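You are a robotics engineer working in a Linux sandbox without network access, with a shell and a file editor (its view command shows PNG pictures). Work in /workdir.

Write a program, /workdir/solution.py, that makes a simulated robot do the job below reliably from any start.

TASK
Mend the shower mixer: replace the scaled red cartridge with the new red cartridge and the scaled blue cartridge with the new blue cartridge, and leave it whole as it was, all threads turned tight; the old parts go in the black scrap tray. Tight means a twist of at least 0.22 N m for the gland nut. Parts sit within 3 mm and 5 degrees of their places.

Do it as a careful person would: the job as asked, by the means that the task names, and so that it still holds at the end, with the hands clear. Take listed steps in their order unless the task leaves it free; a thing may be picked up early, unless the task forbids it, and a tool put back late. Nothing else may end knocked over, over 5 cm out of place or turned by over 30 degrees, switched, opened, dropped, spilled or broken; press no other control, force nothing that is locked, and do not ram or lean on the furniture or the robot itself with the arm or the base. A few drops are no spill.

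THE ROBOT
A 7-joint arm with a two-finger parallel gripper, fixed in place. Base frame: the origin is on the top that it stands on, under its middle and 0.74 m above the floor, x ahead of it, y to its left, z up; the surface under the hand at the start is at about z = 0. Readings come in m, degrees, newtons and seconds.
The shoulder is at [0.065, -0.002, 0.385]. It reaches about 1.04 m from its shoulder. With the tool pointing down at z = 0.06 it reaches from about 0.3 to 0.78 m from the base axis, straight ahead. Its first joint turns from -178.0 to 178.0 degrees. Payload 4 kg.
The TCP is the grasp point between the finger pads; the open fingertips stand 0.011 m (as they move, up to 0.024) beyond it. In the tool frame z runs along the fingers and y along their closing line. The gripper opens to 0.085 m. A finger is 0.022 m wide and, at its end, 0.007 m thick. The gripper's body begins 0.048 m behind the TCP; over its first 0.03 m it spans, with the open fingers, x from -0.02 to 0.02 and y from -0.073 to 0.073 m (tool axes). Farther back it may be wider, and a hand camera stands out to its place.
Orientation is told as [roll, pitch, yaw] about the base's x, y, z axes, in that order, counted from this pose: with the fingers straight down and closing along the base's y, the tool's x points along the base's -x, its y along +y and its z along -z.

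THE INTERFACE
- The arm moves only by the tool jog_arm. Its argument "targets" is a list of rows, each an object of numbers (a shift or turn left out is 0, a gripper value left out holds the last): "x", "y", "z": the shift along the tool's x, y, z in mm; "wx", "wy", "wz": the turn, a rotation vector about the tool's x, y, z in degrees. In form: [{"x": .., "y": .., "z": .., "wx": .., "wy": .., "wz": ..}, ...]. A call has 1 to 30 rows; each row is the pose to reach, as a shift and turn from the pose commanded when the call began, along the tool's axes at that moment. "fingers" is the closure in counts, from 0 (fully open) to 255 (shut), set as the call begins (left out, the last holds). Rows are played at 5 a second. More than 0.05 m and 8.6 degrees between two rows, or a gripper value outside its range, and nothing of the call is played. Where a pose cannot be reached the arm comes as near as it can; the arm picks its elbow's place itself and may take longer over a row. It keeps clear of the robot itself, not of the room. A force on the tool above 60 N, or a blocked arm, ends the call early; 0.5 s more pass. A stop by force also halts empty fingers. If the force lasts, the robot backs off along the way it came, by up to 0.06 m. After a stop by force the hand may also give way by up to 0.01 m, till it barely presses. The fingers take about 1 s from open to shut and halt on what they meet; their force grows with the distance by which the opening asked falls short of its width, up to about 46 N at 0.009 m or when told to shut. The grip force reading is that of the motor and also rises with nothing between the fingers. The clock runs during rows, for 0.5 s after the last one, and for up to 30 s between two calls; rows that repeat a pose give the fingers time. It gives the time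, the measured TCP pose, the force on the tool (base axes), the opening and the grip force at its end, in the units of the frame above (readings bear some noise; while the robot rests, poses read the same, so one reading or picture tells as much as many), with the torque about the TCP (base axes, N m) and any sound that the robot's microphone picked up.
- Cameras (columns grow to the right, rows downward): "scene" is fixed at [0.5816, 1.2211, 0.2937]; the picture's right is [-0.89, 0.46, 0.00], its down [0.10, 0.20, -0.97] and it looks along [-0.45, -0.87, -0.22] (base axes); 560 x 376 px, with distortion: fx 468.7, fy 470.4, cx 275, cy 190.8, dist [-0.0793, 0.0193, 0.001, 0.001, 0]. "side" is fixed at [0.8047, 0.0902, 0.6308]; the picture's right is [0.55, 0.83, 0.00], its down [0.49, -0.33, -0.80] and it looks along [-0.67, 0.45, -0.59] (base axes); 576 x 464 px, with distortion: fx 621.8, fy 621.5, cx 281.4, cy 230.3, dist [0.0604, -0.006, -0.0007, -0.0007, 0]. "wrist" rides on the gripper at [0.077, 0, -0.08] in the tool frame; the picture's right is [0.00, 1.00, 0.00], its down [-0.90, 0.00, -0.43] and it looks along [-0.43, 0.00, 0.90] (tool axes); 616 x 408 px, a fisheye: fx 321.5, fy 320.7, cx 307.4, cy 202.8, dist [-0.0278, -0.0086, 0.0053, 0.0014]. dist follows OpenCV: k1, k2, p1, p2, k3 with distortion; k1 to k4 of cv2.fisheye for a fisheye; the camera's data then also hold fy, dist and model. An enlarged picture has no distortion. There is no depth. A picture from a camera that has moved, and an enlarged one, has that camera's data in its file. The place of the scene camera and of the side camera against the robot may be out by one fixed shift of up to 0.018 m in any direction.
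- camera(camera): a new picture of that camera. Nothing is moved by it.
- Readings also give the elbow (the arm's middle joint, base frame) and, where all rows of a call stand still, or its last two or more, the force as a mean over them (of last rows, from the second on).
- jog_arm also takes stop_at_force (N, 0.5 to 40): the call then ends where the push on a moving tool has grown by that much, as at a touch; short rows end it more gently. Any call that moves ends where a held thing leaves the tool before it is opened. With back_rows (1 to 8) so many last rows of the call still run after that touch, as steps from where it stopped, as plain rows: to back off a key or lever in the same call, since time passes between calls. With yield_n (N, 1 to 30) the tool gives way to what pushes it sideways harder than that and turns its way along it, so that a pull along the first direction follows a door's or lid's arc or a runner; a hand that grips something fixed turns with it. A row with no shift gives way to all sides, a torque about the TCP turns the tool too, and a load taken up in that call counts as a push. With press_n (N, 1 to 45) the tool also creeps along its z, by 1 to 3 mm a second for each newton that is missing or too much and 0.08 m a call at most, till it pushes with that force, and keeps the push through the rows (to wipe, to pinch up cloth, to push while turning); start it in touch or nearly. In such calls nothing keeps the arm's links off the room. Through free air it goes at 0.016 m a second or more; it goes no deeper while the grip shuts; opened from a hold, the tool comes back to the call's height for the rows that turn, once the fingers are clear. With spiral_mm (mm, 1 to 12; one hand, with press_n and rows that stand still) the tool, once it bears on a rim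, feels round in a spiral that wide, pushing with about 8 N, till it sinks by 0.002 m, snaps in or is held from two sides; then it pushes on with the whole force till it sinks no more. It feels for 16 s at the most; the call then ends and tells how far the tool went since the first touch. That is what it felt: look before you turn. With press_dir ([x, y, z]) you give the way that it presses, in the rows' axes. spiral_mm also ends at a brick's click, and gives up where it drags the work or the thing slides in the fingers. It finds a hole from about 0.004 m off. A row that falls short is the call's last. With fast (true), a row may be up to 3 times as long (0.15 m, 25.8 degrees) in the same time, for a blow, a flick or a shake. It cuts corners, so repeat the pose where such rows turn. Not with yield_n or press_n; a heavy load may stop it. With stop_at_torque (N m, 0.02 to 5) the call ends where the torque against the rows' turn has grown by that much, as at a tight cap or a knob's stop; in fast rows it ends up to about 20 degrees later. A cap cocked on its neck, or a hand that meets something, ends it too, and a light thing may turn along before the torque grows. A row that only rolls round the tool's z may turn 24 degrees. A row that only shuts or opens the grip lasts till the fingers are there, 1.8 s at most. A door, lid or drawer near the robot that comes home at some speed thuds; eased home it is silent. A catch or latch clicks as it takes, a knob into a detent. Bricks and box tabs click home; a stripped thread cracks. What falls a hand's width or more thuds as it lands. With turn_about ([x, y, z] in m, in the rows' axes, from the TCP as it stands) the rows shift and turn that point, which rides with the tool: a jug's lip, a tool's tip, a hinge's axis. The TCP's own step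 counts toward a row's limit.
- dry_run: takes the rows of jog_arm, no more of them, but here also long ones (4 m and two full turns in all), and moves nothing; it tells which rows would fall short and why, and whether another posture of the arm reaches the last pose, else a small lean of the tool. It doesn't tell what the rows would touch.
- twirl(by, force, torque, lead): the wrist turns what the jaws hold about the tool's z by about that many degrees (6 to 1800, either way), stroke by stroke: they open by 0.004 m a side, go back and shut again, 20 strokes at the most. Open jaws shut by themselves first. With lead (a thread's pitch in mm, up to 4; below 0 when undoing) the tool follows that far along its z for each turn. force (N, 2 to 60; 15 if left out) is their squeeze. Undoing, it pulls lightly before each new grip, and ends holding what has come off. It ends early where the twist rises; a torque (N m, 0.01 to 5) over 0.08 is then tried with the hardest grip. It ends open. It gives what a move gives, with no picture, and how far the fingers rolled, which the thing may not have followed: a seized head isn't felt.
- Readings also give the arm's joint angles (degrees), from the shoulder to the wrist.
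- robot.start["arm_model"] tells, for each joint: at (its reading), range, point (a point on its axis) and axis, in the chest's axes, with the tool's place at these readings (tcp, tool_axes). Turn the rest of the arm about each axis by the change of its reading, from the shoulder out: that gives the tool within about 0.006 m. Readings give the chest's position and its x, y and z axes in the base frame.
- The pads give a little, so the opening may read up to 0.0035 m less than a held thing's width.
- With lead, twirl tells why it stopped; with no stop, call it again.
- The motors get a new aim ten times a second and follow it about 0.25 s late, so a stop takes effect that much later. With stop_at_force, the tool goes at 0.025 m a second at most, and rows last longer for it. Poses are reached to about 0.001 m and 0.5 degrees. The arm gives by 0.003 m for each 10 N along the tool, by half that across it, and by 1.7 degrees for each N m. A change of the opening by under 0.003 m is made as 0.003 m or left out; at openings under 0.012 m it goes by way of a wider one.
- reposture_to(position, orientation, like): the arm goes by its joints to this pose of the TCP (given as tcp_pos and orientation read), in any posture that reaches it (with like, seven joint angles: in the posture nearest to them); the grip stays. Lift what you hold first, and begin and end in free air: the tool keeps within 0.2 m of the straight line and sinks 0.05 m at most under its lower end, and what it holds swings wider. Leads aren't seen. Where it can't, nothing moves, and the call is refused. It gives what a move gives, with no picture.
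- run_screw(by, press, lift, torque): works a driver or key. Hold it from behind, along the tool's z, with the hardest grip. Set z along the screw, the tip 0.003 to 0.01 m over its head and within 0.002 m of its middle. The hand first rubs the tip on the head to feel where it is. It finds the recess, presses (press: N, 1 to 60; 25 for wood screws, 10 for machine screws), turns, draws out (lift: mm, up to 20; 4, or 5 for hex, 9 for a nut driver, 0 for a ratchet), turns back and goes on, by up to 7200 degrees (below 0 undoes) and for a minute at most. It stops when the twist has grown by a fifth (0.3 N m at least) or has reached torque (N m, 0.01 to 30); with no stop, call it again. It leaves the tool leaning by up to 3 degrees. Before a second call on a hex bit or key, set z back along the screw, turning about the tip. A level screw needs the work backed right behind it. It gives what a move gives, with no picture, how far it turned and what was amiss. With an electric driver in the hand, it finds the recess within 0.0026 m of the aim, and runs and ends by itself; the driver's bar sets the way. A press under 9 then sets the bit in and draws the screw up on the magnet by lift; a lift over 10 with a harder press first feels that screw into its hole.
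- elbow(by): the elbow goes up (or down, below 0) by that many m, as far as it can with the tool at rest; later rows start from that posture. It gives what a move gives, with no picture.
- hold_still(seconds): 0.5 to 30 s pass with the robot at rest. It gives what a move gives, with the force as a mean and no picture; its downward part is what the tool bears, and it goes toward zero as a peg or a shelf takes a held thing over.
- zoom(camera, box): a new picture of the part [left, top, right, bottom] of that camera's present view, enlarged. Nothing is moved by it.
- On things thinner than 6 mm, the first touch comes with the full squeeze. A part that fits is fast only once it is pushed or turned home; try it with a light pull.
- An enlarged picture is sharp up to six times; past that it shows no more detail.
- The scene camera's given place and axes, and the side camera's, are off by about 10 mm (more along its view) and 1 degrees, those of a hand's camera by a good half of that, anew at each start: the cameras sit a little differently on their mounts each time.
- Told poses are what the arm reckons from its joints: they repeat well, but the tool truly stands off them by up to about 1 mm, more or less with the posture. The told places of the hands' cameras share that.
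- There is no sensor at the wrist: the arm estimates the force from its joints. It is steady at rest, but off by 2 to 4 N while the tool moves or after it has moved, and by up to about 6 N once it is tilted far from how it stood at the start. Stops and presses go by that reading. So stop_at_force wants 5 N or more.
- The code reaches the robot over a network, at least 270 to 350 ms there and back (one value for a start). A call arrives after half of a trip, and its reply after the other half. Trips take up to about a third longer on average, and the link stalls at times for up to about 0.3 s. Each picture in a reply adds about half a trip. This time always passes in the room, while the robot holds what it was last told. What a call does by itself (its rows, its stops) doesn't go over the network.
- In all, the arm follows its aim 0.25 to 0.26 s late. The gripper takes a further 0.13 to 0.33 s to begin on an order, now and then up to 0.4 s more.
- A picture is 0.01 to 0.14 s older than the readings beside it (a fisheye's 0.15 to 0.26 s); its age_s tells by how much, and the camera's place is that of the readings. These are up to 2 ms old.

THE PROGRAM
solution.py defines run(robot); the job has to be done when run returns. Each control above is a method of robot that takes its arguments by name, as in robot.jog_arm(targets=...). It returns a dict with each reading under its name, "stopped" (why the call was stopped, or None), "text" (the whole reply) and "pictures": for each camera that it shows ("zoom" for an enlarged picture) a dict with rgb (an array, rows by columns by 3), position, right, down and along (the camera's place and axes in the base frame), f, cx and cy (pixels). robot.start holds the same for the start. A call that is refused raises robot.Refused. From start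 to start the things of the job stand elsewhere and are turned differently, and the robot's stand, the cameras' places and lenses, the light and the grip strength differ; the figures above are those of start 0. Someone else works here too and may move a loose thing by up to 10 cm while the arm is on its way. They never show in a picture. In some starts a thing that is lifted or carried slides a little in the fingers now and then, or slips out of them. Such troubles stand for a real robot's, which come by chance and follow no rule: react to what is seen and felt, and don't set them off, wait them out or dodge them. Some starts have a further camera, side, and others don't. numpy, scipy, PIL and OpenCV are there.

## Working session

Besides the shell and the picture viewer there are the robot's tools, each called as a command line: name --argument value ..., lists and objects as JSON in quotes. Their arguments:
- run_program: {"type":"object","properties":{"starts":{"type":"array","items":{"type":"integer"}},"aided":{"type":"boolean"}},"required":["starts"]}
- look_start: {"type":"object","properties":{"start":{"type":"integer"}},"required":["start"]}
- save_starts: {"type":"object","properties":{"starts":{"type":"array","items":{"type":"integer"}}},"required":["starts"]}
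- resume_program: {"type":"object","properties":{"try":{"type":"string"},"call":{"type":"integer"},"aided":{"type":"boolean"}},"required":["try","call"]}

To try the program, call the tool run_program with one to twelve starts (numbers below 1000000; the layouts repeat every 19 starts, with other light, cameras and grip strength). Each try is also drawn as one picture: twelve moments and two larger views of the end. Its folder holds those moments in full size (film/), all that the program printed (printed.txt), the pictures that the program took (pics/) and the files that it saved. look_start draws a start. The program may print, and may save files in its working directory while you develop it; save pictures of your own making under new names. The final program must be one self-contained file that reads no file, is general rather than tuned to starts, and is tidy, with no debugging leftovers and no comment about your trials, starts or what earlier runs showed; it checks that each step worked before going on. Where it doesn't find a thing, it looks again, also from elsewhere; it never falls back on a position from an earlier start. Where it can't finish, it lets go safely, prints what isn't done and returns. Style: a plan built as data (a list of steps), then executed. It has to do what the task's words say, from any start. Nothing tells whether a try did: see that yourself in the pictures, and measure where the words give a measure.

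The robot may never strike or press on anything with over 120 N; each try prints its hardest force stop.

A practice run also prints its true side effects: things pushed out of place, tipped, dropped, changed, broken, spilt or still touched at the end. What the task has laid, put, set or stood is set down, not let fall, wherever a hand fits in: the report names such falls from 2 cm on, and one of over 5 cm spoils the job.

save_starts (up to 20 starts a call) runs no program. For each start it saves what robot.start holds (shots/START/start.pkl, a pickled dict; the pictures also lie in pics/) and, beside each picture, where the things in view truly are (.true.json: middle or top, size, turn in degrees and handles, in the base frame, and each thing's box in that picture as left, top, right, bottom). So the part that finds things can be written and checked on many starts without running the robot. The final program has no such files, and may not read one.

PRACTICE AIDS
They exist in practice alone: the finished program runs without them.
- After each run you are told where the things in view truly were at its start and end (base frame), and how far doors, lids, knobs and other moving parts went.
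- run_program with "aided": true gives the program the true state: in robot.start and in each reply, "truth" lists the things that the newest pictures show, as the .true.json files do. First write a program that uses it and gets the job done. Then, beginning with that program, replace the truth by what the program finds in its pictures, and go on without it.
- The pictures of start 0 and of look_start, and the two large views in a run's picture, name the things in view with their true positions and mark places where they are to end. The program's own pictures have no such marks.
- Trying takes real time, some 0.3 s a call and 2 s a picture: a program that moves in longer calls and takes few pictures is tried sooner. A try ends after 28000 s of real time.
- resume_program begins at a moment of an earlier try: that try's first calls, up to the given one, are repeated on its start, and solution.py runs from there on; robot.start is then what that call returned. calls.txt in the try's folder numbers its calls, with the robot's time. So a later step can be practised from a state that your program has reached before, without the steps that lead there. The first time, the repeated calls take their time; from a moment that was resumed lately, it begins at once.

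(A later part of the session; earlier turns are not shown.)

run_program --starts '[300,301,302,303,304,305,306,309,310,312,314,316]' --aided true

```text
start 300: the program ran to its end; ended at 546 s after 162 calls; force stops 0; side effects: none; picture: runs/016_start300/film.png
truly, at the start (base frame, m): shower mixer body middle [0.29, 0.483, 0.03], turned 74.0 degrees; new red cartridge middle [0.377, 0.173, 0.043], turned -22.0 degrees; new blue cartridge middle [0.431, 0.228, 0.043], turned 17.0 degrees; cover plate middle [0.29, 0.483, 0.076], turned 74.0 degrees; gland nut middle [0.276, 0.435, 0.06], turned 74.0 degrees; red topped handle middle [0.276, 0.435, 0.101], turned 74.0 degrees; gland nut middle [0.304, 0.531, 0.06], turned 74.0 degrees; blue topped handle middle [0.304, 0.531, 0.101], turned 74.0 degrees; black scrap tray top [0.373, 0.718, 0.004], turned 80.0 degrees; mixer leaflet middle [0.016, 0.527, 0.133], turned 110.0 degrees
truly, at the end (base frame, m): shower mixer body middle [0.29, 0.483, 0.03], turned 74.0 degrees; new red cartridge middle [0.377, 0.173, 0.043], turned -22.0 degrees; new blue cartridge middle [0.431, 0.228, 0.043], turned 17.0 degrees; cover plate middle [0.524, 0.41, 0.005], turned -52.0 degrees; gland nut middle [0.276, 0.435, 0.06], turned 74.0 degrees; red topped handle middle [0.223, 0.668, 0.018], turned 86.0 degrees; gland nut middle [0.304, 0.531, 0.06], turned 74.0 degrees; blue topped handle middle [0.509, 0.335, 0.018], turned 26.0 degrees; scaled red cartridge middle [0.276, 0.435, 0.075], turned 74.0 degrees; scaled blue cartridge middle [0.304, 0.531, 0.075], turned 74.0 degrees; black scrap tray top [0.373, 0.718, 0.004], turned 80.0 degrees; cartridge board middle [0.365, 0.197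, 0.01], turned 82.0 degrees
remove red handle: dropped on purpose
remove blue handle: dropped on purpose
remove blue handle: the load slipped
remove cover plate: the load slipped
remove cover plate: the load slipped
remove cover plate: dropped on purpose
remove cover plate: the cover plate can't be put down in this grip
remove cover plate: the cover plate can't be put down in this grip
remove cover plate: the cover plate can't be put down in this grip
remove cover plate: the cover plate can't be put down in this grip
remove cover plate: the cover plate can't be put down in this grip
Not done: remove cover plate; remove red gland nut; scrap scaled red cartridge; fit new red cartridge; fit red gland nut; tighten red gland nut; remove blue gland nut; scrap scaled blue cartridge; fit new blue cartridge; fit blue gland nut; tighten blue gland nut; fit cover plate; fit red handle; fit blue handle; inspect scrap tray; inspect mixer

start 301: the program did not end by itself; ended at 9052 s after 2791 calls; force stops 0; side effects: mixer knob blue on the floor; picture: runs/016_start301/film.png
truly, at the start (base frame, m): shower mixer body middle [0.393, 0.473, 0.03], turned -177.0 degrees; new red cartridge middle [0.637, 0.434, 0.043], turned -44.0 degrees; new blue cartridge middle [0.585, 0.563, 0.043], turned 60.0 degrees; cover plate middle [0.393, 0.473, 0.076], turned -177.0 degrees; gland nut middle [0.443, 0.475, 0.06], turned -177.0 degrees; red topped handle middle [0.443, 0.475, 0.101], turned -177.0 degrees; gland nut middle [0.343, 0.471, 0.06], turned -177.0 degrees; blue topped handle middle [0.343, 0.471, 0.101], turned -177.0 degrees; black scrap tray top [0.15, 0.421, 0.004], turned -174.0 degrees; mixer leaflet middle [0.391, 0.096, 0.133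], turned 169.0 degrees
truly, at the end (base frame, m): shower mixer body middle [0.393, 0.473, 0.03], turned -177.0 degrees; new red cartridge middle [0.637, 0.434, 0.043], turned -44.0 degrees; new blue cartridge middle [0.585, 0.563, 0.043], turned 60.0 degrees; cover plate middle [0.393, 0.473, 0.076], turned -177.0 degrees; gland nut middle [0.443, 0.475, 0.06], turned -177.0 degrees; red topped handle middle [0.208, 0.549, 0.018], turned -150.0 degrees; gland nut middle [0.343, 0.471, 0.06], turned -177.0 degrees; blue topped handle middle [-0.369, 1.552, -0.719], turned 149.0 degrees; scaled red cartridge middle [0.443, 0.475, 0.075], turned -177.0 degrees; scaled blue cartridge middle [0.343, 0.471, 0.075], turned -177.0 degrees; black scrap tray top [0.15, 0.421, 0.004], turned -174.0 degrees; mixer leaflet middle [0.39, 0.092, 0.133], turned 170.0 degrees
truly, parts that move: iron heat dial turns from 0 (shut) to 270 (open) degrees: 0 at the start, 0 to 0 on the way, 0 at the end
remove blue handle: dropped on purpose
remove blue handle: the blue handle is nowhere in sight
remove blue handle: something is in the way of the blue handle
remove blue handle: the blue handle is nowhere in sight

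start 302: the program ran to its end; ended at 784 s after 239 calls; force stops 0; side effects: mixer red old was dropped, not set down; picture: runs/016_start302/film.png
truly, at the start (base frame, m): shower mixer body middle [0.314, 0.521, 0.03], turned 64.0 degrees; new red cartridge middle [0.402, 0.188, 0.043], turned 153.0 degrees; new blue cartridge middle [0.411, 0.266, 0.043], turned 86.0 degrees; cover plate middle [0.314, 0.521, 0.076], turned 64.0 degrees; gland nut middle [0.292, 0.476, 0.06], turned 64.0 degrees; red topped handle middle [0.292, 0.476, 0.101], turned 64.0 degrees; gland nut middle [0.336, 0.566, 0.06], turned 64.0 degrees; blue topped handle middle [0.336, 0.566, 0.101], turned 64.0 degrees; black scrap tray top [0.378, 0.781, 0.004], turned 96.0 degrees; cartridge board middle [0.405, 0.213, 0.01], turned 65.0 degrees
truly, at the end (base frame, m): shower mixer body middle [0.314, 0.521, 0.03], turned 64.0 degrees; new red cartridge middle [0.402, 0.188, 0.043], turned 153.0 degrees; new blue cartridge middle [0.411, 0.266, 0.043], turned 86.0 degrees; cover plate middle [0.493, 0.534, 0.005], turned 90.0 degrees; gland nut middle [0.402, 0.413, 0.011], turned -150.0 degrees; red topped handle middle [0.237, 0.654, 0.018], turned 75.0 degrees; gland nut middle [0.336, 0.566, 0.06], turned 64.0 degrees; blue topped handle middle [0.507, 0.368, 0.018], turned 30.0 degrees; scaled red cartridge middle [0.369, 0.433, 0.012], turned -17.0 degrees; scaled blue cartridge middle [0.336, 0.566, 0.075], turned 64.0 degrees; black scrap tray top [0.378, 0.781, 0.004], turned 96.0 degrees; cartridge board middle [0.405, 0.213, 0.01], turned 65.0 degrees; mixer leaflet middle [0.044, 0.53, 0.133], turned 98.0 degrees
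remove cover plate: dropped on purpose
remove cover plate: something is in the way of the cover plate
remove red gland nut: dropped on purpose
scrap scaled red cartridge: dropped on purpose
scrap scaled red cartridge: there is no way to take the scaled red cartridge
scrap scaled red cartridge: there is no way to take the scaled red cartridge
scrap scaled red cartridge: there is no way to take the scaled red cartridge
scrap scaled red cartridge: there is no way to take the scaled red cartridge
scrap scaled red cartridge: there is no way to take the scaled red cartridge
scrap scaled red cartridge: there is no way to take the scaled red cartridge
scrap scaled red cartridge: there is no way to take the scaled red cartridge
Not done: scrap scaled red cartridge; fit new red cartridge; fit red gland nut; tighten red gland nut; remove blue gland nut; scrap scaled blue cartridge; fit new blue cartridge; fit blue gland nut; tighten blue gland nut; fit cover plate; fit red handle; fit blue handle; inspect scrap tray; inspect mixer

start 303: the program ran to its end; ended at 398 s after 124 calls; force stops 0; side effects: none; picture: runs/016_start303/film.png
truly, at the start (base frame, m): shower mixer body middle [0.482, 0.525, 0.03], turned 70.0 degrees; new red cartridge middle [0.554, 0.156, 0.043], turned -113.0 degrees; new blue cartridge middle [0.58, 0.234, 0.035], turned 132.0 degrees; cover plate middle [0.482, 0.525, 0.076], turned 70.0 degrees; gland nut middle [0.464, 0.478, 0.06], turned 70.0 degrees; red topped handle middle [0.464, 0.478, 0.101], turned 70.0 degrees; gland nut middle [0.499, 0.572, 0.06], turned 70.0 degrees; blue topped handle middle [0.499, 0.572, 0.101], turned 70.0 degrees; black scrap tray top [0.396, 0.764, 0.004], turned 61.0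 degrees; mixer leaflet middle [0.081, 0.632, 0.133], turned 108.0 degrees; cartridge board middle [0.417, 0.211, 0.01], turned 89.0 degrees; scrap tray middle [0.396, 0.764, 0.014], turned 61.0 degrees
truly, at the end (base frame, m): shower mixer body middle [0.482, 0.525, 0.03], turned 70.0 degrees; new red cartridge middle [0.554, 0.156, 0.043], turned -113.0 degrees; new blue cartridge middle [0.58, 0.234, 0.035], turned 132.0 degrees; cover plate middle [0.482, 0.525, 0.076], turned 70.0 degrees; gland nut middle [0.464, 0.478, 0.06], turned 70.0 degrees; red topped handle middle [0.567, 0.382, 0.018], turned 107.0 degrees; gland nut middle [0.499, 0.572, 0.06], turned 70.0 degrees; blue topped handle middle [0.302, 0.437, 0.021], turned 80.0 degrees; scaled red cartridge middle [0.464, 0.478, 0.075], turned 70.0 degrees; scaled blue cartridge middle [0.499, 0.572, 0.075], turned 70.0 degrees; black scrap tray top [0.396, 0.764, 0.004], turned 61.0 degrees; mixer leaflet middle [0.073, 0.629, 0.133], turned 106.0 degrees; cartridge board middle [0.417, 0.211, 0.01], turned 89.0 degrees
truly, parts that move: brown carton back bottom flap turns from 90 (shut) to 0 (open) degrees: 0 at the start, 0 to 0 on the way, 0 at the end; brown carton right bottom flap turns from 90 (shut) to 0 (open) degrees: -0 at the start, -0 to -0 on the way, -0 at the end; brown carton front bottom flap turns from 90 (shut) to 0 (open) degrees: 0 at the start, 0 to 0 on the way, 0 at the end; brown carton back wall turns from 90 (shut) to 0 (open) degrees: 178 at the start, 178 to 178 on the way, 178 at the end; brown carton left bottom flap turns from 90 (shut) to 0 (open) degrees: 0 at the start, 0 to 0 on the way, 0 at the end
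remove red handle: dropped on purpose
remove blue handle: dropped on purpose
remove blue handle: something is in the way of the blue handle
remove blue handle: something is in the way of the blue handle
remove blue handle: something is in the way of the blue handle
remove blue handle: something is in the way of the blue handle
remove blue handle: something is in the way of the blue handle
remove blue handle: the scene keeps changing
remove blue handle: the scene keeps changing
Not done: remove blue handle; remove cover plate; remove red gland nut; scrap scaled red cartridge; fit new red cartridge; fit red gland nut; tighten red gland nut; remove blue gland nut; scrap scaled blue cartridge; fit new blue cartridge; fit blue gland nut; tighten blue gland nut; fit cover plate; fit red handle; fit blue handle; inspect scrap tray; inspect mixer

start 304: the program ran to its end; ended at 202 s after 58 calls; force stops 0; side effects: none; picture: runs/016_start304/film.png
truly, at the start (base frame, m): shower mixer body middle [0.2, 0.532, 0.03], turned 113.0 degrees; new red cartridge middle [0.293, 0.158, 0.043], turned -48.0 degrees; new blue cartridge middle [0.274, 0.277, 0.043], turned 155.0 degrees; cover plate middle [0.2, 0.532, 0.076], turned 113.0 degrees; gland nut middle [0.22, 0.486, 0.06], turned 113.0 degrees; red topped handle middle [0.22, 0.486, 0.101], turned 113.0 degrees; gland nut middle [0.181, 0.578, 0.06], turned 113.0 degrees; blue topped handle middle [0.181, 0.578, 0.101], turned 113.0 degrees; black scrap tray top [0.269, 0.758, 0.004], turned 109.0 degrees; cartridge board middle [0.255, 0.239, 0.01], turned 77.0 degrees; mixer leaflet middle [-0.071, 0.587, 0.133], turned 101.0 degrees; scrap tray middle [0.269, 0.758, 0.014],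 turned 109.0 degrees
truly, at the end (base frame, m): shower mixer body middle [0.2, 0.532, 0.03], turned 113.0 degrees; new red cartridge middle [0.293, 0.158, 0.043], turned -48.0 degrees; new blue cartridge middle [0.274, 0.277, 0.043], turned 155.0 degrees; cover plate middle [0.2, 0.532, 0.076], turned 113.0 degrees; gland nut middle [0.22, 0.486, 0.06], turned 113.0 degrees; red topped handle middle [0.373, 0.382, 0.021], turned 30.0 degrees; gland nut middle [0.181, 0.578, 0.06], turned 113.0 degrees; blue topped handle middle [0.181, 0.578, 0.101], turned 113.0 degrees; scaled red cartridge middle [0.22, 0.486, 0.075], turned 113.0 degrees; black scrap tray top [0.269, 0.758, 0.004], turned 109.0 degrees; cartridge board middle [0.255, 0.239, 0.01], turned 77.0 degrees
truly, parts that move: brown carton back bottom flap turns from 90 (shut) to 0 (open) degrees: 0 at the start, 0 to 0 on the way, 0 at the end; brown carton right bottom flap turns from 90 (shut) to 0 (open) degrees: -0 at the start, -0 to -0 on the way, -0 at the end; brown carton front bottom flap turns from 90 (shut) to 0 (open) degrees: 0 at the start, 0 to 0 on the way, 0 at the end; brown carton left bottom flap turns from 90 (shut) to 0 (open) degrees: 0 at the start, 0 to 0 on the way, 0 at the end
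remove red handle: dropped on purpose
remove red handle: the red handle can't be put down in this grip
remove red handle: the red handle can't be put down in this grip
remove red handle: the red handle can't be put down in this grip
remove red handle: the red handle can't be put down in this grip
remove red handle: the red handle can't be put down in this grip
remove red handle: the red handle can't be put down in this grip
remove red handle: the red handle can't be put down in this grip
Not done: remove red handle; remove blue handle; remove cover plate; remove red gland nut; scrap scaled red cartridge; fit new red cartridge; fit red gland nut; tighten red gland nut; remove blue gland nut; scrap scaled blue cartridge; fit new blue cartridge; fit blue gland nut; tighten blue gland nut; fit cover plate; fit red handle; fit blue handle; inspect scrap tray; inspect mixer

start 305: the program ran to its end; ended at 977 s after 320 calls; force stops 0; side effects: mixer red old was dropped, not set down; picture: runs/016_start305/film.png
truly, at the start (base frame, m): shower mixer body middle [0.556, 0.469, 0.03], turned 87.0 degrees; new red cartridge middle [0.462, 0.176, 0.043], turned 105.0 degrees; new blue cartridge middle [0.394, 0.213, 0.043], turned -71.0 degrees; cover plate middle [0.556, 0.469, 0.076], turned 87.0 degrees; gland nut middle [0.553, 0.419, 0.06], turned 87.0 degrees; red topped handle middle [0.553, 0.419, 0.101], turned 87.0 degrees; gland nut middle [0.559, 0.519, 0.06], turned 87.0 degrees; blue topped handle middle [0.559, 0.519, 0.101], turned 87.0 degrees; black scrap tray top [0.464, 0.715, 0.004], turned 77.0 degrees; cartridge board middle [0.394, 0.167, 0.01], turned 95.0 degrees
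truly, at the end (base frame, m): shower mixer body middle [0.556, 0.469, 0.03], turned 86.0 degrees; new red cartridge middle [0.553, 0.419, 0.075], turned 178.0 degrees; new blue cartridge middle [0.394, 0.213, 0.043], turned -71.0 degrees; cover plate middle [0.417, 0.473, 0.005], turned 90.0 degrees; gland nut middle [0.553, 0.419, 0.06], turned -138.0 degrees; red topped handle middle [0.297, 0.473, 0.018], turned 119.0 degrees; gland nut middle [0.447, 0.323, 0.011], turned -135.0 degrees; blue topped handle middle [0.327, 0.623, 0.018], turned 105.0 degrees; scaled red cartridge middle [0.433, 0.706, 0.025], turned 72.0 degrees; scaled blue cartridge middle [0.559, 0.519, 0.075], turned 86.0 degrees; black scrap tray top [0.464, 0.715, 0.004], turned 77.0 degrees; cartridge board middle [0.394, 0.167, 0.01], turned 95.0 degrees
truly, parts that move: brown carton back wall turns from 90 (shut) to 0 (open) degrees: 178 at the start, 178 to 178 on the way, 178 at the end; brown carton right bottom flap turns from 90 (shut) to 0 (open) degrees: -0 at the start, -0 to -0 on the way, -0 at the end; brown carton back bottom flap turns from 90 (shut) to 0 (open) degrees: 0 at the start, 0 to 0 on the way, 0 at the end; brown carton left bottom flap turns from 90 (shut) to 0 (open) degrees: 0 at the start, 0 to 0 on the way, 0 at the end; brown carton front bottom flap turns from 90 (shut) to 0 (open) degrees: 0 at the start, 0 to 0 on the way, 0 at the end; brown carton left wall turns from 90 (shut) to 0 (open) degrees: 2 at the start, 2 to 2 on the way, 2 at the end
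remove red gland nut: dropped on purpose
scrap scaled red cartridge: dropped on purpose
fit new red cartridge: dropped on purpose
remove blue gland nut: dropped on purpose
remove blue gland nut: the load slipped
remove blue gland nut: the blue gland nut can't be put down in this grip
remove blue gland nut: the blue gland nut can't be put down in this grip
remove blue gland nut: the blue gland nut can't be put down in this grip
remove blue gland nut: the blue gland nut can't be put down in this grip
remove blue gland nut: the blue gland nut can't be put down in this grip
remove blue gland nut: the blue gland nut can't be put down in this grip
Not done: remove blue gland nut; scrap scaled blue cartridge; fit new blue cartridge; fit blue gland nut; tighten blue gland nut; fit cover plate; fit red handle; fit blue handle; inspect scrap tray; inspect mixer

start 306: the program ran to its end; ended at 1903 s after 625 calls; force stops 0; side effects: mixer knob blue was dropped, not set down; mixer blue was dropped, not set down; mixer nut1 was dropped, not set down; mixer blue old was dropped, not set down; mixer knob red was dropped, not set down; mixer nut2 was dropped, not set down; picture: runs/016_start306/film.png
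truly, at the start (base frame, m): shower mixer body middle [0.461, 0.45, 0.03], turned -149.0 degrees; new red cartridge middle [0.781, 0.445, 0.043], turned -24.0 degrees; new blue cartridge middle [0.683, 0.376, 0.043], turned 147.0 degrees; cover plate middle [0.461, 0.45, 0.076], turned -149.0 degrees; gland nut middle [0.504, 0.476, 0.06], turned -149.0 degrees; red topped handle middle [0.504, 0.476, 0.101], turned -149.0 degrees; gland nut middle [0.418, 0.424, 0.06], turned -149.0 degrees; blue topped handle middle [0.418, 0.424, 0.101], turned -149.0 degrees; black scrap tray top [0.228, 0.408, 0.004], turned -152.0 degrees; mixer leaflet middle [0.365, 0.008, 0.133], turned -170.0 degrees; scrap tray middle [0.228, 0.408, 0.014], turned -152.0 degrees
truly, at the end (base frame, m): shower mixer body middle [0.461, 0.45, 0.03], turned -149.0 degrees; new red cartridge middle [0.504, 0.476, 0.075], turned 21.0 degrees; new blue cartridge middle [0.418, 0.424, 0.075], turned -70.0 degrees; cover plate middle [0.46, 0.45, 0.076], turned -148.0 degrees; gland nut middle [0.504, 0.476, 0.06], turned 33.0 degrees; red topped handle middle [0.504, 0.476, 0.101], turned 104.0 degrees; gland nut middle [0.418, 0.424, 0.06], turned 6.0 degrees; blue topped handle middle [0.418, 0.424, 0.101], turned -152.0 degrees; scaled red cartridge middle [0.244, 0.431, 0.039], turned -136.0 degrees; scaled blue cartridge middle [0.234, 0.399, 0.015], turned 124.0 degrees; black scrap tray top [0.223, 0.416, 0.004], turned -149.0 degrees; scrap tray middle [0.223, 0.416, 0.014], turned -149.0 degrees
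remove blue handle: dropped on purpose
remove red gland nut: dropped on purpose
scrap scaled blue cartridge: dropped on purpose
fit new blue cartridge: dropped on purpose
fit blue gland nut: dropped on purpose
fit cover plate: dropped on purpose
fit red handle: dropped on purpose
The mixer is mended.

start 309: the program ran to its end; ended at 1550 s after 527 calls; force stops 0; side effects: mixer knob blue was dropped, not set down; mixer red old was dropped, not set down; mixer nut2 was dropped, not set down; mixer nut1 was dropped, not set down; mixer red was dropped, not set down; mixer knob red was dropped, not set down; picture: runs/016_start309/film.png
truly, at the start (base frame, m): shower mixer body middle [0.368, 0.478, 0.03], turned 118.0 degrees; new red cartridge middle [0.489, 0.148, 0.043], turned 119.0 degrees; new blue cartridge middle [0.522, 0.253, 0.043], turned -89.0 degrees; cover plate middle [0.368, 0.478, 0.076], turned 118.0 degrees; gland nut middle [0.392, 0.434, 0.06], turned 118.0 degrees; red topped handle middle [0.392, 0.434, 0.101], turned 118.0 degrees; gland nut middle [0.345, 0.522, 0.06], turned 118.0 degrees; blue topped handle middle [0.345, 0.522, 0.101], turned 118.0 degrees; black scrap tray top [0.415, 0.713, 0.004], turned 119.0 degrees; mixer leaflet middle [0.024, 0.587, 0.133], turned 93.0 degrees; scrap tray middle [0.415, 0.713, 0.014], turned 119.0 degrees; cartridge board middle [0.412, 0.167, 0.01], turned 85.0 degrees
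truly, at the end (base frame, m): shower mixer body middle [0.367, 0.477, 0.03], turned 117.0 degrees; new red cartridge middle [0.389, 0.433, 0.075], turned -108.0 degrees; new blue cartridge middle [0.344, 0.521, 0.075], turned -45.0 degrees; cover plate middle [0.367, 0.477, 0.076], turned 117.0 degrees; gland nut middle [0.39, 0.432, 0.06], turned -106.0 degrees; red topped handle middle [0.39, 0.432, 0.101], turned 133.0 degrees; gland nut middle [0.344, 0.521, 0.06], turned -104.0 degrees; blue topped handle middle [0.344, 0.521, 0.101], turned -120.0 degrees; scaled red cartridge middle [0.425, 0.69, 0.039], turned 179.0 degrees; scaled blue cartridge middle [0.469, 0.693, 0.026], turned -100.0 degrees; black scrap tray top [0.415, 0.713, 0.004], turned 119.0 degrees; mixer leaflet middle [0.024, 0.587, 0.133], turned 93.0 degrees; cartridge board middle [0.412, 0.167, 0.01], turned 85.0 degrees
remove red handle: dropped on purpose
remove blue handle: dropped on purpose
remove cover plate: dropped on purpose
remove red gland nut: dropped on purpose
scrap scaled red cartridge: dropped on purpose
fit new red cartridge: dropped on purpose
scrap scaled blue cartridge: dropped on purpose
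fit blue gland nut: dropped on purpose
The mixer is mended.

start 310: the program ran to its end; ended at 642 s after 182 calls; force stops 0; side effects: mixer red old was dropped, not set down; picture: runs/016_start310/film.png
truly, at the start (base frame, m): shower mixer body middle [0.414, 0.533, 0.03], turned 36.0 degrees; new red cartridge middle [0.521, 0.165, 0.043], turned -132.0 degrees; new blue cartridge middle [0.537, 0.267, 0.043], turned 98.0 degrees; cover plate middle [0.414, 0.533, 0.076], turned 36.0 degrees; gland nut middle [0.374, 0.504, 0.06], turned 36.0 degrees; red topped handle middle [0.374, 0.504, 0.101], turned 36.0 degrees; gland nut middle [0.455, 0.562, 0.06], turned 36.0 degrees; blue topped handle middle [0.455, 0.562, 0.101], turned 36.0 degrees; black scrap tray top [0.389, 0.775, 0.004], turned 85.0 degrees; cartridge board middle [0.41, 0.196, 0.01], turned 97.0 degrees
truly, at the end (base frame, m): shower mixer body middle [0.414, 0.533, 0.03], turned 36.0 degrees; new red cartridge middle [0.521, 0.165, 0.043], turned -132.0 degrees; new blue cartridge middle [0.537, 0.267, 0.043], turned 98.0 degrees; cover plate middle [0.478, 0.414, 0.005], turned 30.0 degrees; gland nut middle [0.238, 0.563, 0.011], turned -135.0 degrees; red topped handle middle [0.312, 0.625, 0.018], turned 45.0 degrees; gland nut middle [0.455, 0.562, 0.06], turned 36.0 degrees; blue topped handle middle [0.328, 0.354, 0.018], turned 90.0 degrees; scaled red cartridge middle [0.31, 0.593, 0.012], turned -136.0 degrees; scaled blue cartridge middle [0.455, 0.562, 0.075], turned 36.0 degrees; black scrap tray top [0.389, 0.775, 0.004], turned 85.0 degrees; mixer leaflet middle [0.062, 0.553, 0.133], turned 101.0 degrees
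remove red gland nut: dropped on purpose
scrap scaled red cartridge: dropped on purpose
scrap scaled red cartridge: there is no way to take the scaled red cartridge
scrap scaled red cartridge: there is no way to take the scaled red cartridge
scrap scaled red cartridge: there is no way to take the scaled red cartridge
scrap scaled red cartridge: there is no way to take the scaled red cartridge
scrap scaled red cartridge: there is no way to take the scaled red cartridge
scrap scaled red cartridge: there is no way to take the scaled red cartridge
scrap scaled red cartridge: there is no way to take the scaled red cartridge
Not done: scrap scaled red cartridge; fit new red cartridge; fit red gland nut; tighten red gland nut; remove blue gland nut; scrap scaled blue cartridge; fit new blue cartridge; fit blue gland nut; tighten blue gland nut; fit cover plate; fit red handle; fit blue handle; inspect scrap tray; inspect mixer

start 312: the program ran to its end; ended at 6232 s after 1707 calls; force stops 0; side effects: mixer knob red on the floor; picture: runs/016_start312/film.png
truly, at the start (base frame, m): shower mixer body middle [0.614, 0.018, 0.03], turned 123.0 degrees; new red cartridge middle [0.869, -0.191, 0.043], turned -154.0 degrees; new blue cartridge middle [0.85, -0.12, 0.043], turned -124.0 degrees; cover plate middle [0.614, 0.018, 0.076], turned 123.0 degrees; gland nut middle [0.641, -0.024, 0.06], turned 123.0 degrees; red topped handle middle [0.641, -0.024, 0.101], turned 123.0 degrees; gland nut middle [0.587, 0.06, 0.06], turned 123.0 degrees; blue topped handle middle [0.587, 0.06, 0.101], turned 123.0 degrees; black scrap tray top [0.465, 0.205, 0.004], turned 118.0 degrees; mixer leaflet middle [0.383, -0.146, 0.133], turned 138.0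 degrees
truly, at the end (base frame, m): shower mixer body middle [0.614, 0.018, 0.03], turned 123.0 degrees; new red cartridge middle [0.869, -0.191, 0.043], turned -154.0 degrees; new blue cartridge middle [0.85, -0.12, 0.043], turned -124.0 degrees; cover plate middle [0.614, 0.018, 0.076], turned 123.0 degrees; gland nut middle [0.641, -0.024, 0.06], turned 123.0 degrees; red topped handle middle [0.271, 1.592, -0.719], turned 70.0 degrees; gland nut middle [0.587, 0.06, 0.06], turned 123.0 degrees; blue topped handle middle [0.587, 0.06, 0.101], turned 123.0 degrees; scaled red cartridge middle [0.641, -0.024, 0.075], turned 123.0 degrees; black scrap tray top [0.458, 0.2, 0.004], turned 115.0 degrees; mixer leaflet middle [0.366, -0.163, 0.133], turned 140.0 degrees; scrap tray middle [0.458, 0.2, 0.014], turned 115.0 degrees
remove red handle: dropped on purpose
remove red handle: the scene keeps changing
remove red handle: something is in the way of the red handle
remove red handle: something is in the way of the red handle
remove red handle: something is in the way of the red handle
remove red handle: something is in the way of the red handle
remove red handle: the scene keeps changing
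remove red handle: the scene keeps changing
Not done: remove red handle; remove blue handle; remove cover plate; remove red gland nut; scrap scaled red cartridge; fit new red cartridge; fit red gland nut; tighten red gland nut; remove blue gland nut; scrap scaled blue cartridge; fit new blue cartridge; fit blue gland nut; tighten blue gland nut; fit cover plate; fit red handle; fit blue handle; inspect scrap tray; inspect mixer

start 314: the program ran to its end; ended at 4219 s after 1370 calls; force stops 0; side effects: none; picture: runs/016_start314/film.png
truly, at the start (base frame, m): shower mixer body middle [0.322, 0.437, 0.03], turned 75.0 degrees; new red cartridge middle [0.482, 0.051, 0.043], turned 40.0 degrees; new blue cartridge middle [0.4, 0.168, 0.043], turned 95.0 degrees; cover plate middle [0.322, 0.437, 0.076], turned 75.0 degrees; gland nut middle [0.309, 0.389, 0.06], turned 75.0 degrees; red topped handle middle [0.309, 0.389, 0.101], turned 75.0 degrees; gland nut middle [0.335, 0.486, 0.06], turned 75.0 degrees; blue topped handle middle [0.335, 0.486, 0.101], turned 75.0 degrees; black scrap tray top [0.365, 0.685, 0.004], turned 86.0 degrees; mixer leaflet middle [0.016, 0.509, 0.133], turned 70.0 degrees; scrap tray middle [0.365, 0.685, 0.014], turned 86.0 degrees
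truly, at the end (base frame, m): shower mixer body middle [0.322, 0.437, 0.03], turned 75.0 degrees; new red cartridge middle [0.482, 0.051, 0.043], turned 40.0 degrees; new blue cartridge middle [0.4, 0.168, 0.043], turned 95.0 degrees; cover plate middle [0.447, 0.414, 0.005], turned 75.0 degrees; gland nut middle [0.316, 0.387, 0.099], turned -119.0 degrees; red topped handle middle [0.177, 0.367, 0.018], turned 82.0 degrees; gland nut middle [0.335, 0.485, 0.06], turned 75.0 degrees; blue topped handle middle [0.207, 0.488, 0.018], turned 91.0 degrees; scaled red cartridge middle [0.31, 0.389, 0.075], turned 75.0 degrees; scaled blue cartridge middle [0.335, 0.485, 0.075], turned 75.0 degrees; black scrap tray top [0.365, 0.685, 0.004], turned 86.0 degrees; cartridge board middle [0.415, 0.112, 0.01], turned 83.0 degrees
truly, parts that move: brown carton right bottom flap turns from 90 (shut) to 0 (open) degrees: -0 at the start, -0 to -0 on the way, -0 at the end; brown carton back bottom flap turns from 90 (shut) to 0 (open) degrees: 0 at the start, 0 to 0 on the way, 0 at the end
remove red handle: dropped on purpose
remove red gland nut: dropped on purpose
remove red gland nut: the red gland nut is nowhere in sight
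remove red gland nut: the red gland nut is nowhere in sight
remove red gland nut: the red gland nut is nowhere in sight
remove red gland nut: the red gland nut is nowhere in sight
remove red gland nut: the red gland nut is nowhere in sight
remove red gland nut: the red gland nut is nowhere in sight
remove red gland nut: the red gland nut is nowhere in sight
Not done: remove red gland nut; scrap scaled red cartridge; fit new red cartridge; fit red gland nut; tighten red gland nut; remove blue gland nut; scrap scaled blue cartridge; fit new blue cartridge; fit blue gland nut; tighten blue gland nut; fit cover plate; fit red handle; fit blue handle; inspect scrap tray; inspect mixer

start 316: the program ran to its end; ended at 1288 s after 415 calls; force stops 0; side effects: mixer plate was dropped, not set down; mixer red was dropped, not set down; mixer knob red was dropped, not set down; mixer nut2 was dropped, not set down; mixer knob blue was dropped, not set down; mixer nut1 was dropped, not set down; picture: runs/016_start316/film.png
truly, at the start (base frame, m): shower mixer body middle [0.159, 0.518, 0.03], turned 91.0 degrees; new red cartridge middle [0.303, 0.157, 0.043], turned -120.0 degrees; new blue cartridge middle [0.355, 0.349, 0.035], turned -82.0 degrees; cover plate middle [0.159, 0.518, 0.076], turned 91.0 degrees; gland nut middle [0.16, 0.468, 0.06], turned 91.0 degrees; red topped handle middle [0.16, 0.468, 0.101], turned 91.0 degrees; gland nut middle [0.158, 0.568, 0.06], turned 91.0 degrees; blue topped handle middle [0.158, 0.568, 0.101], turned 91.0 degrees; black scrap tray top [0.176, 0.792, 0.004], turned 103.0 degrees; cartridge board middle [0.222, 0.212, 0.01], turned 87.0 degrees
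truly, at the end (base frame, m): shower mixer body middle [0.158, 0.517, 0.03], turned 91.0 degrees; new red cartridge middle [0.159, 0.467, 0.075], turned -123.0 degrees; new blue cartridge middle [0.355, 0.349, 0.035], turned -82.0 degrees; cover plate middle [0.284, 0.609, 0.005], turned 106.0 degrees; gland nut middle [0.159, 0.467, 0.06], turned 33.0 degrees; red topped handle middle [0.284, 0.383, 0.018], turned 81.0 degrees; gland nut middle [0.268, 0.458, 0.011], turned -30.0 degrees; blue topped handle middle [0.388, 0.518, 0.018], turned 84.0 degrees; scaled red cartridge middle [0.182, 0.769, 0.039], turned 135.0 degrees; scaled blue cartridge middle [0.157, 0.567, 0.075], turned 92.0 degrees; black scrap tray top [0.176, 0.792, 0.004], turned 103.0 degrees; cartridge board middle [0.222, 0.212, 0.01], turned 87.0 degrees; mixer leaflet middle [-0.074, 0.578, 0.133], turned 87.0 degrees
truly, parts that move: brown carton back bottom flap turns from 90 (shut) to 0 (open) degrees: 0 at the start, 0 to 0 on the way, 0 at the end; brown carton front bottom flap turns from 90 (shut) to 0 (open) degrees: 0 at the start, 0 to 0 on the way, 0 at the end; brown carton left bottom flap turns from 90 (shut) to 0 (open) degrees: 0 at the start, 0 to 0 on the way, 0 at the end; brown carton back wall turns from 90 (shut) to 0 (open) degrees: 178 at the start, 178 to 178 on the way, 178 at the end; brown carton left wall turns from 90 (shut) to 0 (open) degrees: 2 at the start, 2 to 2 on the way, 2 at the end
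remove red handle: dropped on purpose
remove blue handle: dropped on purpose
remove cover plate: dropped on purpose
fit new red cartridge: dropped on purpose
fit new red cartridge: something is in the way of the new red cartridge
fit new red cartridge: something is in the way of the new red cartridge
fit red gland nut: dropped on purpose
remove blue gland nut: dropped on purpose
remove blue gland nut: the blue gland nut can't be put down in this grip
remove blue gland nut: the blue gland nut can't be put down in this grip
remove blue gland nut: the blue gland nut can't be put down in this grip
remove blue gland nut: the blue gland nut can't be put down in this grip
remove blue gland nut: the blue gland nut can't be put down in this grip
remove blue gland nut: the blue gland nut can't be put down in this grip
remove blue gland nut: the blue gland nut can't be put down in this grip
Not done: remove blue gland nut; scrap scaled blue cartridge; fit new blue cartridge; fit blue gland nut; tighten blue gland nut; fit cover plate; fit red handle; fit blue handle; inspect scrap tray; inspect mixer
```

```bash
cd /workdir; for r in runs/016_*; do echo "--- $r"; grep -E '^  DROP|EXAMINED|slipped' $r/log.txt | cut -c1-230 | awk '/EXAMINED/{n++; if(n>2) next} /DROP|slipped/{n=0} {print}' | head -24; done
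```

```text
--- runs/016_start300
  DROP red handle [244.4, 609.3, 145.0] y86.0 t0.0 in mixer frame [109.0, 78.0, 145.0]
  EXAMINED red handle s0.80 w1.51 n654 [223.3, 679.6, 0.3] y0.0 t0.0 [{'centre': [0.224, 0.68, 0.018], 'yaw': 86.0, 'tilt': 0}]
  DROP blue handle [507.5, 367.5, 145.0] y45.0 t0.0 in mixer frame [-50.0, -242.0, 145.0]
  EXAMINED blue handle s0.78 w1.44 n656 [496.7, 367.3, 0.1] y-0.0 t0.0 [{'centre': [0.497, 0.367, 0.018], 'yaw': 45.0, 'tilt': 0}]
!! remove blue handle: the load slipped
  EXAMINED blue handle s0.79 w1.48 n654 [504.1, 383.5, 0.4] y-0.0 t0.0 [{'centre': [0.504, 0.384, 0.018], 'yaw': 44.0, 'tilt': 0}]
!! remove cover plate: the load slipped
  EXAMINED cover plate s0.78 w1.43 n799 [289.3, 483.6, 70.8] y74.2 t0.1 [{'centre': [0.289, 0.484, 0.076], 'yaw': 74.0, 'tilt': 0}]
!! remove cover plate: the load slipped
  EXAMINED cover plate s0.77 w1.42 n799 [289.4, 483.0, 71.0] y74.2 t0.1 [{'centre': [0.29, 0.483, 0.076], 'yaw': 74.0, 'tilt': 0}]
  DROP cover plate [395.7, 476.7, 147.0] y74.9 t0.0 in mixer frame [23.0, -104.0, 147.0]
  EXAMINED cover plate s0.89 w1.78 n668 [432.1, 467.9, 10.0] y-102.2 t180.0 [{'centre': [0.432, 0.468, 0.005], 'yaw': 78.0, 'tilt': 0}]
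--- runs/016_start301
  DROP blue handle [123.7, 545.4, 145.0] y-152.3 t0.0 in mixer frame [266.0, -86.0, 145.0]
  EXAMINED blue handle NONE [{'centre': [-0.369, 1.552, -0.719], 'yaw': 149.0, 'tilt': 90}]
  EXAMINED blue handle NONE [{'centre': [-0.369, 1.552, -0.719], 'yaw': 149.0, 'tilt': 90}]
--- runs/016_start302
  DROP cover plate [447.5, 487.5, 147.1] y60.0 t0.0 in mixer frame [28.0, -134.0, 147.0]
  EXAMINED cover plate s0.87 w1.74 n668 [451.4, 489.3, 9.7] y59.8 t180.0 [{'centre': [0.451, 0.49, 0.005], 'yaw': 60.0, 'tilt': 0}]
  EXAMINED cover plate s0.90 w1.79 n909 [554.3, 617.0, -0.5] y88.5 t0.0 [{'centre': [0.554, 0.617, 0.005], 'yaw': 89.0, 'tilt': 0}]
  DROP red gland nut [402.5, 412.5, 145.0] y90.0 t0.0 in mixer frame [-59.0, -127.0, 145.0]
  EXAMINED red gland nut s0.85 w1.65 n481 [402.3, 411.4, 0.2] y29.6 t0.0 [{'centre': [0.402, 0.412, 0.011], 'yaw': -150.0, 'tilt': 0}, {'centre': [0.336, 0.566, 0.06], 'yaw': 64.0, 'tilt': 0}]
  DROP scaled red cartridge [318.7, 520.7, 145.0] y57.9 t1.6 in mixer frame [2.0, -4.0, 145.0]
  EXAMINED scaled red cartridge s0.70 w1.20 n434 [378.4, 465.8, 17.4] y-105.9 t99.5 [{'centre': [0.369, 0.433, 0.012], 'yaw': -17.0, 'tilt': 100}]
  EXAMINED scaled red cartridge s0.69 w1.17 n434 [378.0, 465.5, 16.7] y-104.7 t99.5 [{'centre': [0.369, 0.433, 0.012], 'yaw': -17.0, 'tilt': 100}]
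--- runs/016_start303
  DROP red handle [531.2, 421.4, 145.0] y63.6 t0.0 in mixer frame [-80.0, -83.0, 145.0]
  EXAMINED red handle s0.76 w1.37 n648 [519.2, 402.4, 0.1] y-0.0 t0.0 [{'centre': [0.519, 0.402, 0.018], 'yaw': 107.0, 'tilt': 0}]
  DROP blue handle [433.2, 493.9, 145.0] y71.8 t0.1 in mixer frame [-46.0, 35.0, 145.0]
  EXAMINED blue handle s0.72 w1.28 n428 [319.8, 434.2, 21.4] y170.3 t90.0 [{'centre': [0.302, 0.437, 0.021], 'yaw': 80.0, 'tilt': 90}]
--- runs/016_start304
  DROP red handle [237.9, 478.4, 145.0] y110.6 t0.1 in mixer frame [-64.0, -14.0, 145.0]
  EXAMINED red handle s0.74 w1.31 n357 [438.8, 492.2, 36.1] y179.0 t180.0 [{'centre': [0.439, 0.493, 0.018], 'yaw': 101.0, 'tilt': 180}]
--- runs/016_start305
  DROP red gland nut [367.4, 389.5, 145.0] y130.3 t0.0 in mixer frame [-91.0, 184.0, 145.0]
  EXAMINED red gland nut s0.78 w1.44 n525 [327.8, 375.2, 0.3] y13.5 t0.0 [{'centre': [0.327, 0.375, 0.011], 'yaw': -106.0, 'tilt': 0}, {'centre': [0.559, 0.519, 0.06], 'yaw': 87.0, 'tilt': 0}]
  DROP scaled red cartridge [459.6, 696.6, 145.0] y75.0 t0.0 in mixer frame [221.0, 111.0, 145.0]
  EXAMINED scaled red cartridge s0.82 w1.56 n462 [464.4, 697.1, 12.1] y163.0 t67.4 [{'centre': [0.433, 0.706, 0.025], 'yaw': 72.0, 'tilt': 69}]
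  DROP new red cartridge [496.5, 255.5, 145.0] y9.5 t0.0 in mixer frame [-216.0, 48.0, 145.0]
  EXAMINED new red cartridge s0.82 w1.55 n436 [521.6, 369.3, 25.5] y101.7 t99.5 [{'centre': [0.514, 0.403, 0.021], 'yaw': -126.0, 'tilt': 100}]
  DROP blue gland nut [393.9, 429.3, 145.0] y128.2 t0.0 in mixer frame [-49.0, 160.0, 145.0]
  EXAMINED blue gland nut s0.79 w1.47 n557 [225.3, 439.0, 19.4] y27.2 t90.0 [{'centre': [0.553, 0.419, 0.06], 'yaw': -138.0, 'tilt': 0}, {'centre': [0.235, 0.444, 0.02], 'yaw': 117.0, 'tilt': 90}]
!! remove blue gland nut: the load slipped
  EXAMINED blue gland nut s0.78 w1.44 n577 [257.9, 457.4, 21.7] y-141.7 t180.0 [{'centre': [0.553, 0.419, 0.06], 'yaw': -138.0, 'tilt': 0}, {'centre': [0.257, 0.457, 0.011], 'yaw': 97.0, 'tilt': 180}]
--- runs/016_start306
  DROP blue handle [402.9, 407.6, 145.0] y-148.8 t0.0 in mixer frame [72.0, 6.0, 145.0]
  EXAMINED blue handle s0.65 w1.06 n370 [290.4, 122.0, 36.5] y0.5 t158.3 [{'centre': [0.284, 0.122, 0.021], 'yaw': 21.0, 'tilt': 90}]
  EXAMINED blue handle s0.70 w1.21 n368 [303.3, 289.3, 36.3] y175.4 t180.0 [{'centre': [0.303, 0.29, 0.018], 'yaw': 108.0, 'tilt': 180}]
  DROP red gland nut [397.2, 387.4, 145.0] y-112.0 t0.0 in mixer frame [87.0, 20.0, 145.0]
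  EXAMINED red gland nut s0.79 w1.48 n577 [286.4, 360.4, 21.8] y-151.7 t180.0 []
  DROP scaled blue cartridge [285.6, 423.6, 145.0] y-132.0 t0.0 in mixer frame [164.0, -69.0, 145.0]
  EXAMINED scaled blue cartridge s0.76 w1.37 n447 [162.1, 364.3, 17.6] y-72.7 t99.5 [{'centre': [0.172, 0.331, 0.012], 'yaw': -160.0, 'tilt': 100}]
  DROP new blue cartridge [589.4, 402.4, 145.0] y9.8 t0.1 in mixer frame [-84.0, 107.0, 145.0]
  EXAMINED new blue cartridge s0.70 w1.21 n434 [598.1, 402.8, 17.3] y90.3 t99.5 [{'centre': [0.598, 0.438, 0.012], 'yaw': 173.0, 'tilt': 100}]
  DROP blue gland nut [419.4, 393.5, 145.0] y-118.6 t0.1 in mixer frame [65.0, 26.0, 145.0]
  EXAMINED blue gland nut s0.78 w1.44 n589 [426.0, 344.3, 19.7] y-54.3 t90.0 [{'centre': [0.504, 0.476, 0.06], 'yaw': 33.0, 'tilt': 0}, {'centre': [0.432, 0.336, 0.02], 'yaw': 36.0, 'tilt': 90}]
  DROP cover plate [488.9, 404.7, 146.4] y-148.7 t0.2 in mixer frame [-1.0, 53.0, 146.0]
  EXAMINED cover plate s0.79 w1.43 n799 [460.7, 449.3, 71.1] y-148.2 t0.1 [{'centre': [0.46, 0.45, 0.076], 'yaw': -148.0, 'tilt': 0}]
  DROP red handle [512.1, 446.4, 145.0] y-148.7 t0.1 in mixer frame [-42.0, 29.0, 145.0]
  EXAMINED red handle s0.68 w1.17 n482 [566.8, 300.3, 21.2] y46.8 t90.0 [{'centre': [0.579, 0.314, 0.021], 'yaw': -44.0, 'tilt': 90}]
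--- runs/016_start309
  DROP red handle [466.8, 533.3, 145.0] y119.7 t0.0 in mixer frame [3.0, -112.0, 145.0]
  EXAMINED red handle s0.70 w1.20 n472 [461.4, 585.9, 20.6] y22.4 t90.0 [{'centre': [0.477, 0.593, 0.021], 'yaw': 112.0, 'tilt': 90}]
  DROP blue handle [345.0, 522.3, 145.0] y117.9 t0.0 in mixer frame [50.0, -0.0, 145.0]
  EXAMINED blue handle s0.73 w1.29 n654 [293.4, 604.2, 0.0] y0.0 t0.0 [{'centre': [0.293, 0.604, 0.018], 'yaw': 123.0, 'tilt': 0}]
  DROP cover plate [368.4, 478.1, 145.9] y118.0 t0.0 in mixer frame [-0.0, -0.0, 146.0]
  EXAMINED cover plate s0.82 w1.57 n720 [245.1, 424.9, 9.2] y91.9 t180.0 [{'centre': [0.245, 0.425, 0.005], 'yaw': 92.0, 'tilt': 180}]
  DROP red gland nut [466.7, 377.8, 145.0] y140.0 t0.0 in mixer frame [-135.0, -40.0, 145.0]
  EXAMINED red gland nut s0.81 w1.51 n481 [509.3, 334.1, -0.5] y13.9 t0.0 [{'centre': [0.509, 0.334, 0.011], 'yaw': -107.0, 'tilt': 0}, {'centre': [0.344, 0.522, 0.06], 'yaw': 118.0, 'tilt': 0}]
  DROP scaled red cartridge [418.4, 518.1, 145.0] y107.9 t1.4 in mixer frame [12.0, -63.0, 145.0]
  EXAMINED scaled red cartridge s0.64 w0.84 n255 [452.2, 507.6, 17.1] y-65.0 t99.5 [{'centre': [0.466, 0.476, 0.012], 'yaw': 5.0, 'tilt': 100}]
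  DROP new red cartridge [409.8, 387.0, 145.0] y25.9 t0.1 in mixer frame [-100.0, 5.0, 145.0]
  EXAMINED new red cartridge s0.84 w1.62 n426 [317.2, 369.4, 16.8] y-157.3 t99.5 [{'centre': [0.285, 0.356, 0.012], 'yaw': 107.0, 'tilt': 100}]
  DROP scaled blue cartridge [373.2, 685.9, 145.7] y-169.4 t8.6 in mixer frame [183.0, -101.0, 145.0]
  EXAMINED scaled blue cartridge s0.73 w1.29 n430 [440.6, 707.3, 11.6] y-25.5 t66.5 [{'centre': [0.469, 0.693, 0.026], 'yaw': -100.0, 'tilt': 68}]
  DROP blue gland nut [315.2, 515.2, 145.0] y162.1 t0.0 in mixer frame [58.0, 29.0, 145.0]
  EXAMINED blue gland nut s0.88 w1.76 n503 [208.2, 487.9, -0.4] y43.7 t0.0 [{'centre': [0.39, 0.432, 0.06], 'yaw': -106.0, 'tilt': 0}, {'centre': [0.208, 0.488, 0.011], 'yaw': -76.0, 'tilt': 0}]
--- runs/016_start310
  DROP red gland nut [237.5, 562.5, 145.0] y90.0 t0.0 in mixer frame [-125.0, 127.0, 145.0]
  EXAMINED red gland nut s0.88 w1.73 n481 [237.0, 563.7, -1.1] y40.6 t6.5 [{'centre': [0.238, 0.567, 0.011], 'yaw': -138.0, 'tilt': 0}, {'centre': [0.455, 0.562, 0.06], 'yaw': 36.0, 'tilt': 0}]
  DROP scaled red cartridge [373.3, 502.7, 145.0] y35.8 t0.1 in mixer frame [-50.0, -0.0, 145.0]
  EXAMINED scaled red cartridge s0.70 w1.23 n440 [278.6, 576.5, 17.3] y27.6 t99.5 [{'centre': [0.31, 0.593, 0.012], 'yaw': -136.0, 'tilt': 100}]
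  EXAMINED scaled red cartridge s0.75 w1.36 n412 [278.8, 576.5, 17.0] y27.6 t99.5 [{'centre': [0.31, 0.593, 0.012], 'yaw': -136.0, 'tilt': 100}]
--- runs/016_start312
  DROP red handle [612.5, 217.5, 145.0] y150.0 t0.0 in mixer frame [168.0, -106.0, 145.0]
  EXAMINED red handle s0.46 w0.48 n376 [384.0, -41.9, 44.6] y-136.2 t153.9 [{'centre': [0.271, 1.592, -0.719], 'yaw': 70.0, 'tilt': 90}]
  EXAMINED red handle s0.51 w0.64 n440 [379.5, -64.6, 29.5] y137.1 t90.0 [{'centre': [0.271, 1.592, -0.719], 'yaw': 70.0, 'tilt': 90}]
--- runs/016_start314
  DROP red handle [253.2, 419.9, 145.0] y82.5 t0.0 in mixer frame [-35.0, 63.0, 145.0]
  EXAMINED red handle s0.80 w1.49 n652 [196.9, 461.8, -0.1] y-0.0 t0.0 [{'centre': [0.196, 0.462, 0.018], 'yaw': 82.0, 'tilt': 0}]
  DROP red gland nut [310.1, 388.8, 145.0] y104.9 t0.1 in mixer frame [-50.0, 0.0, 145.0]
  EXAMINED red gland nut NONE [{'centre': [0.316, 0.387, 0.099], 'yaw': -119.0, 'tilt': 57}, {'centre': [0.335, 0.485, 0.06], 'yaw': 75.0, 'tilt': 0}]
  EXAMINED red gland nut s0.40 w0.39 n459 [711.5, 488.7, 21.8] y-90.1 t85.4 [{'centre': [0.316, 0.387, 0.099], 'yaw': -119.0, 'tilt': 57}, {'centre': [0.335, 0.485, 0.06], 'yaw': 75.0, 'tilt': 0}]
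--- runs/016_start316
  DROP red handle [205.2, 433.2, 145.0] y85.1 t0.0 in mixer frame [-85.0, -45.0, 145.0]
  EXAMINED red handle s0.74 w1.33 n655 [343.9, 382.9, -0.1] y-0.0 t0.0 [{'centre': [0.344, 0.383, 0.018], 'yaw': 66.0, 'tilt': 0}]
  DROP blue handle [387.5, 517.5, 145.0] y75.0 t0.0 in mixer frame [-4.0, -229.0, 145.0]
  EXAMINED blue handle s0.79 w1.47 n654 [387.7, 512.4, 0.2] y-0.0 t0.0 [{'centre': [0.388, 0.513, 0.018], 'yaw': 84.0, 'tilt': 0}]
  DROP cover plate [158.4, 516.9, 146.9] y91.1 t0.1 in mixer frame [-0.0, 0.0, 147.0]
  EXAMINED cover plate s0.90 w1.78 n616 [233.0, 532.3, 14.7] y91.1 t168.6 [{'centre': [0.233, 0.533, 0.01], 'yaw': 91.0, 'tilt': 170}]
  DROP new red cartridge [156.7, 432.8, 145.0] y43.5 t0.0 in mixer frame [-84.0, 3.0, 145.0]
  EXAMINED new red cartridge s0.77 w1.40 n439 [112.2, 348.7, 16.9] y-163.4 t99.5 [{'centre': [0.08, 0.34, 0.012], 'yaw': 105.0, 'tilt': 100}]
  DROP red gland nut [246.9, 456.7, 145.0] y92.5 t0.0 in mixer frame [-62.0, -87.0, 145.0]
  EXAMINED red gland nut s0.88 w1.73 n599 [272.2, 471.2, 22.0] y-172.7 t180.0 [{'centre': [0.273, 0.472, 0.011], 'yaw': 7.0, 'tilt': 180}, {'centre': [0.158, 0.568, 0.06], 'yaw': 91.0, 'tilt': 0}]
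  DROP blue gland nut [267.5, 457.5, 145.0] y90.0 t0.0 in mixer frame [-60.0, -109.0, 145.0]
  EXAMINED blue gland nut s0.86 w1.71 n544 [256.4, 508.0, 26.2] y-150.5 t164.3 [{'centre': [0.159, 0.467, 0.06], 'yaw': 33.0, 'tilt': 0}, {'centre': [0.26, 0.51, 0.016], 'yaw': 149.0, 'tilt': 164}]
```

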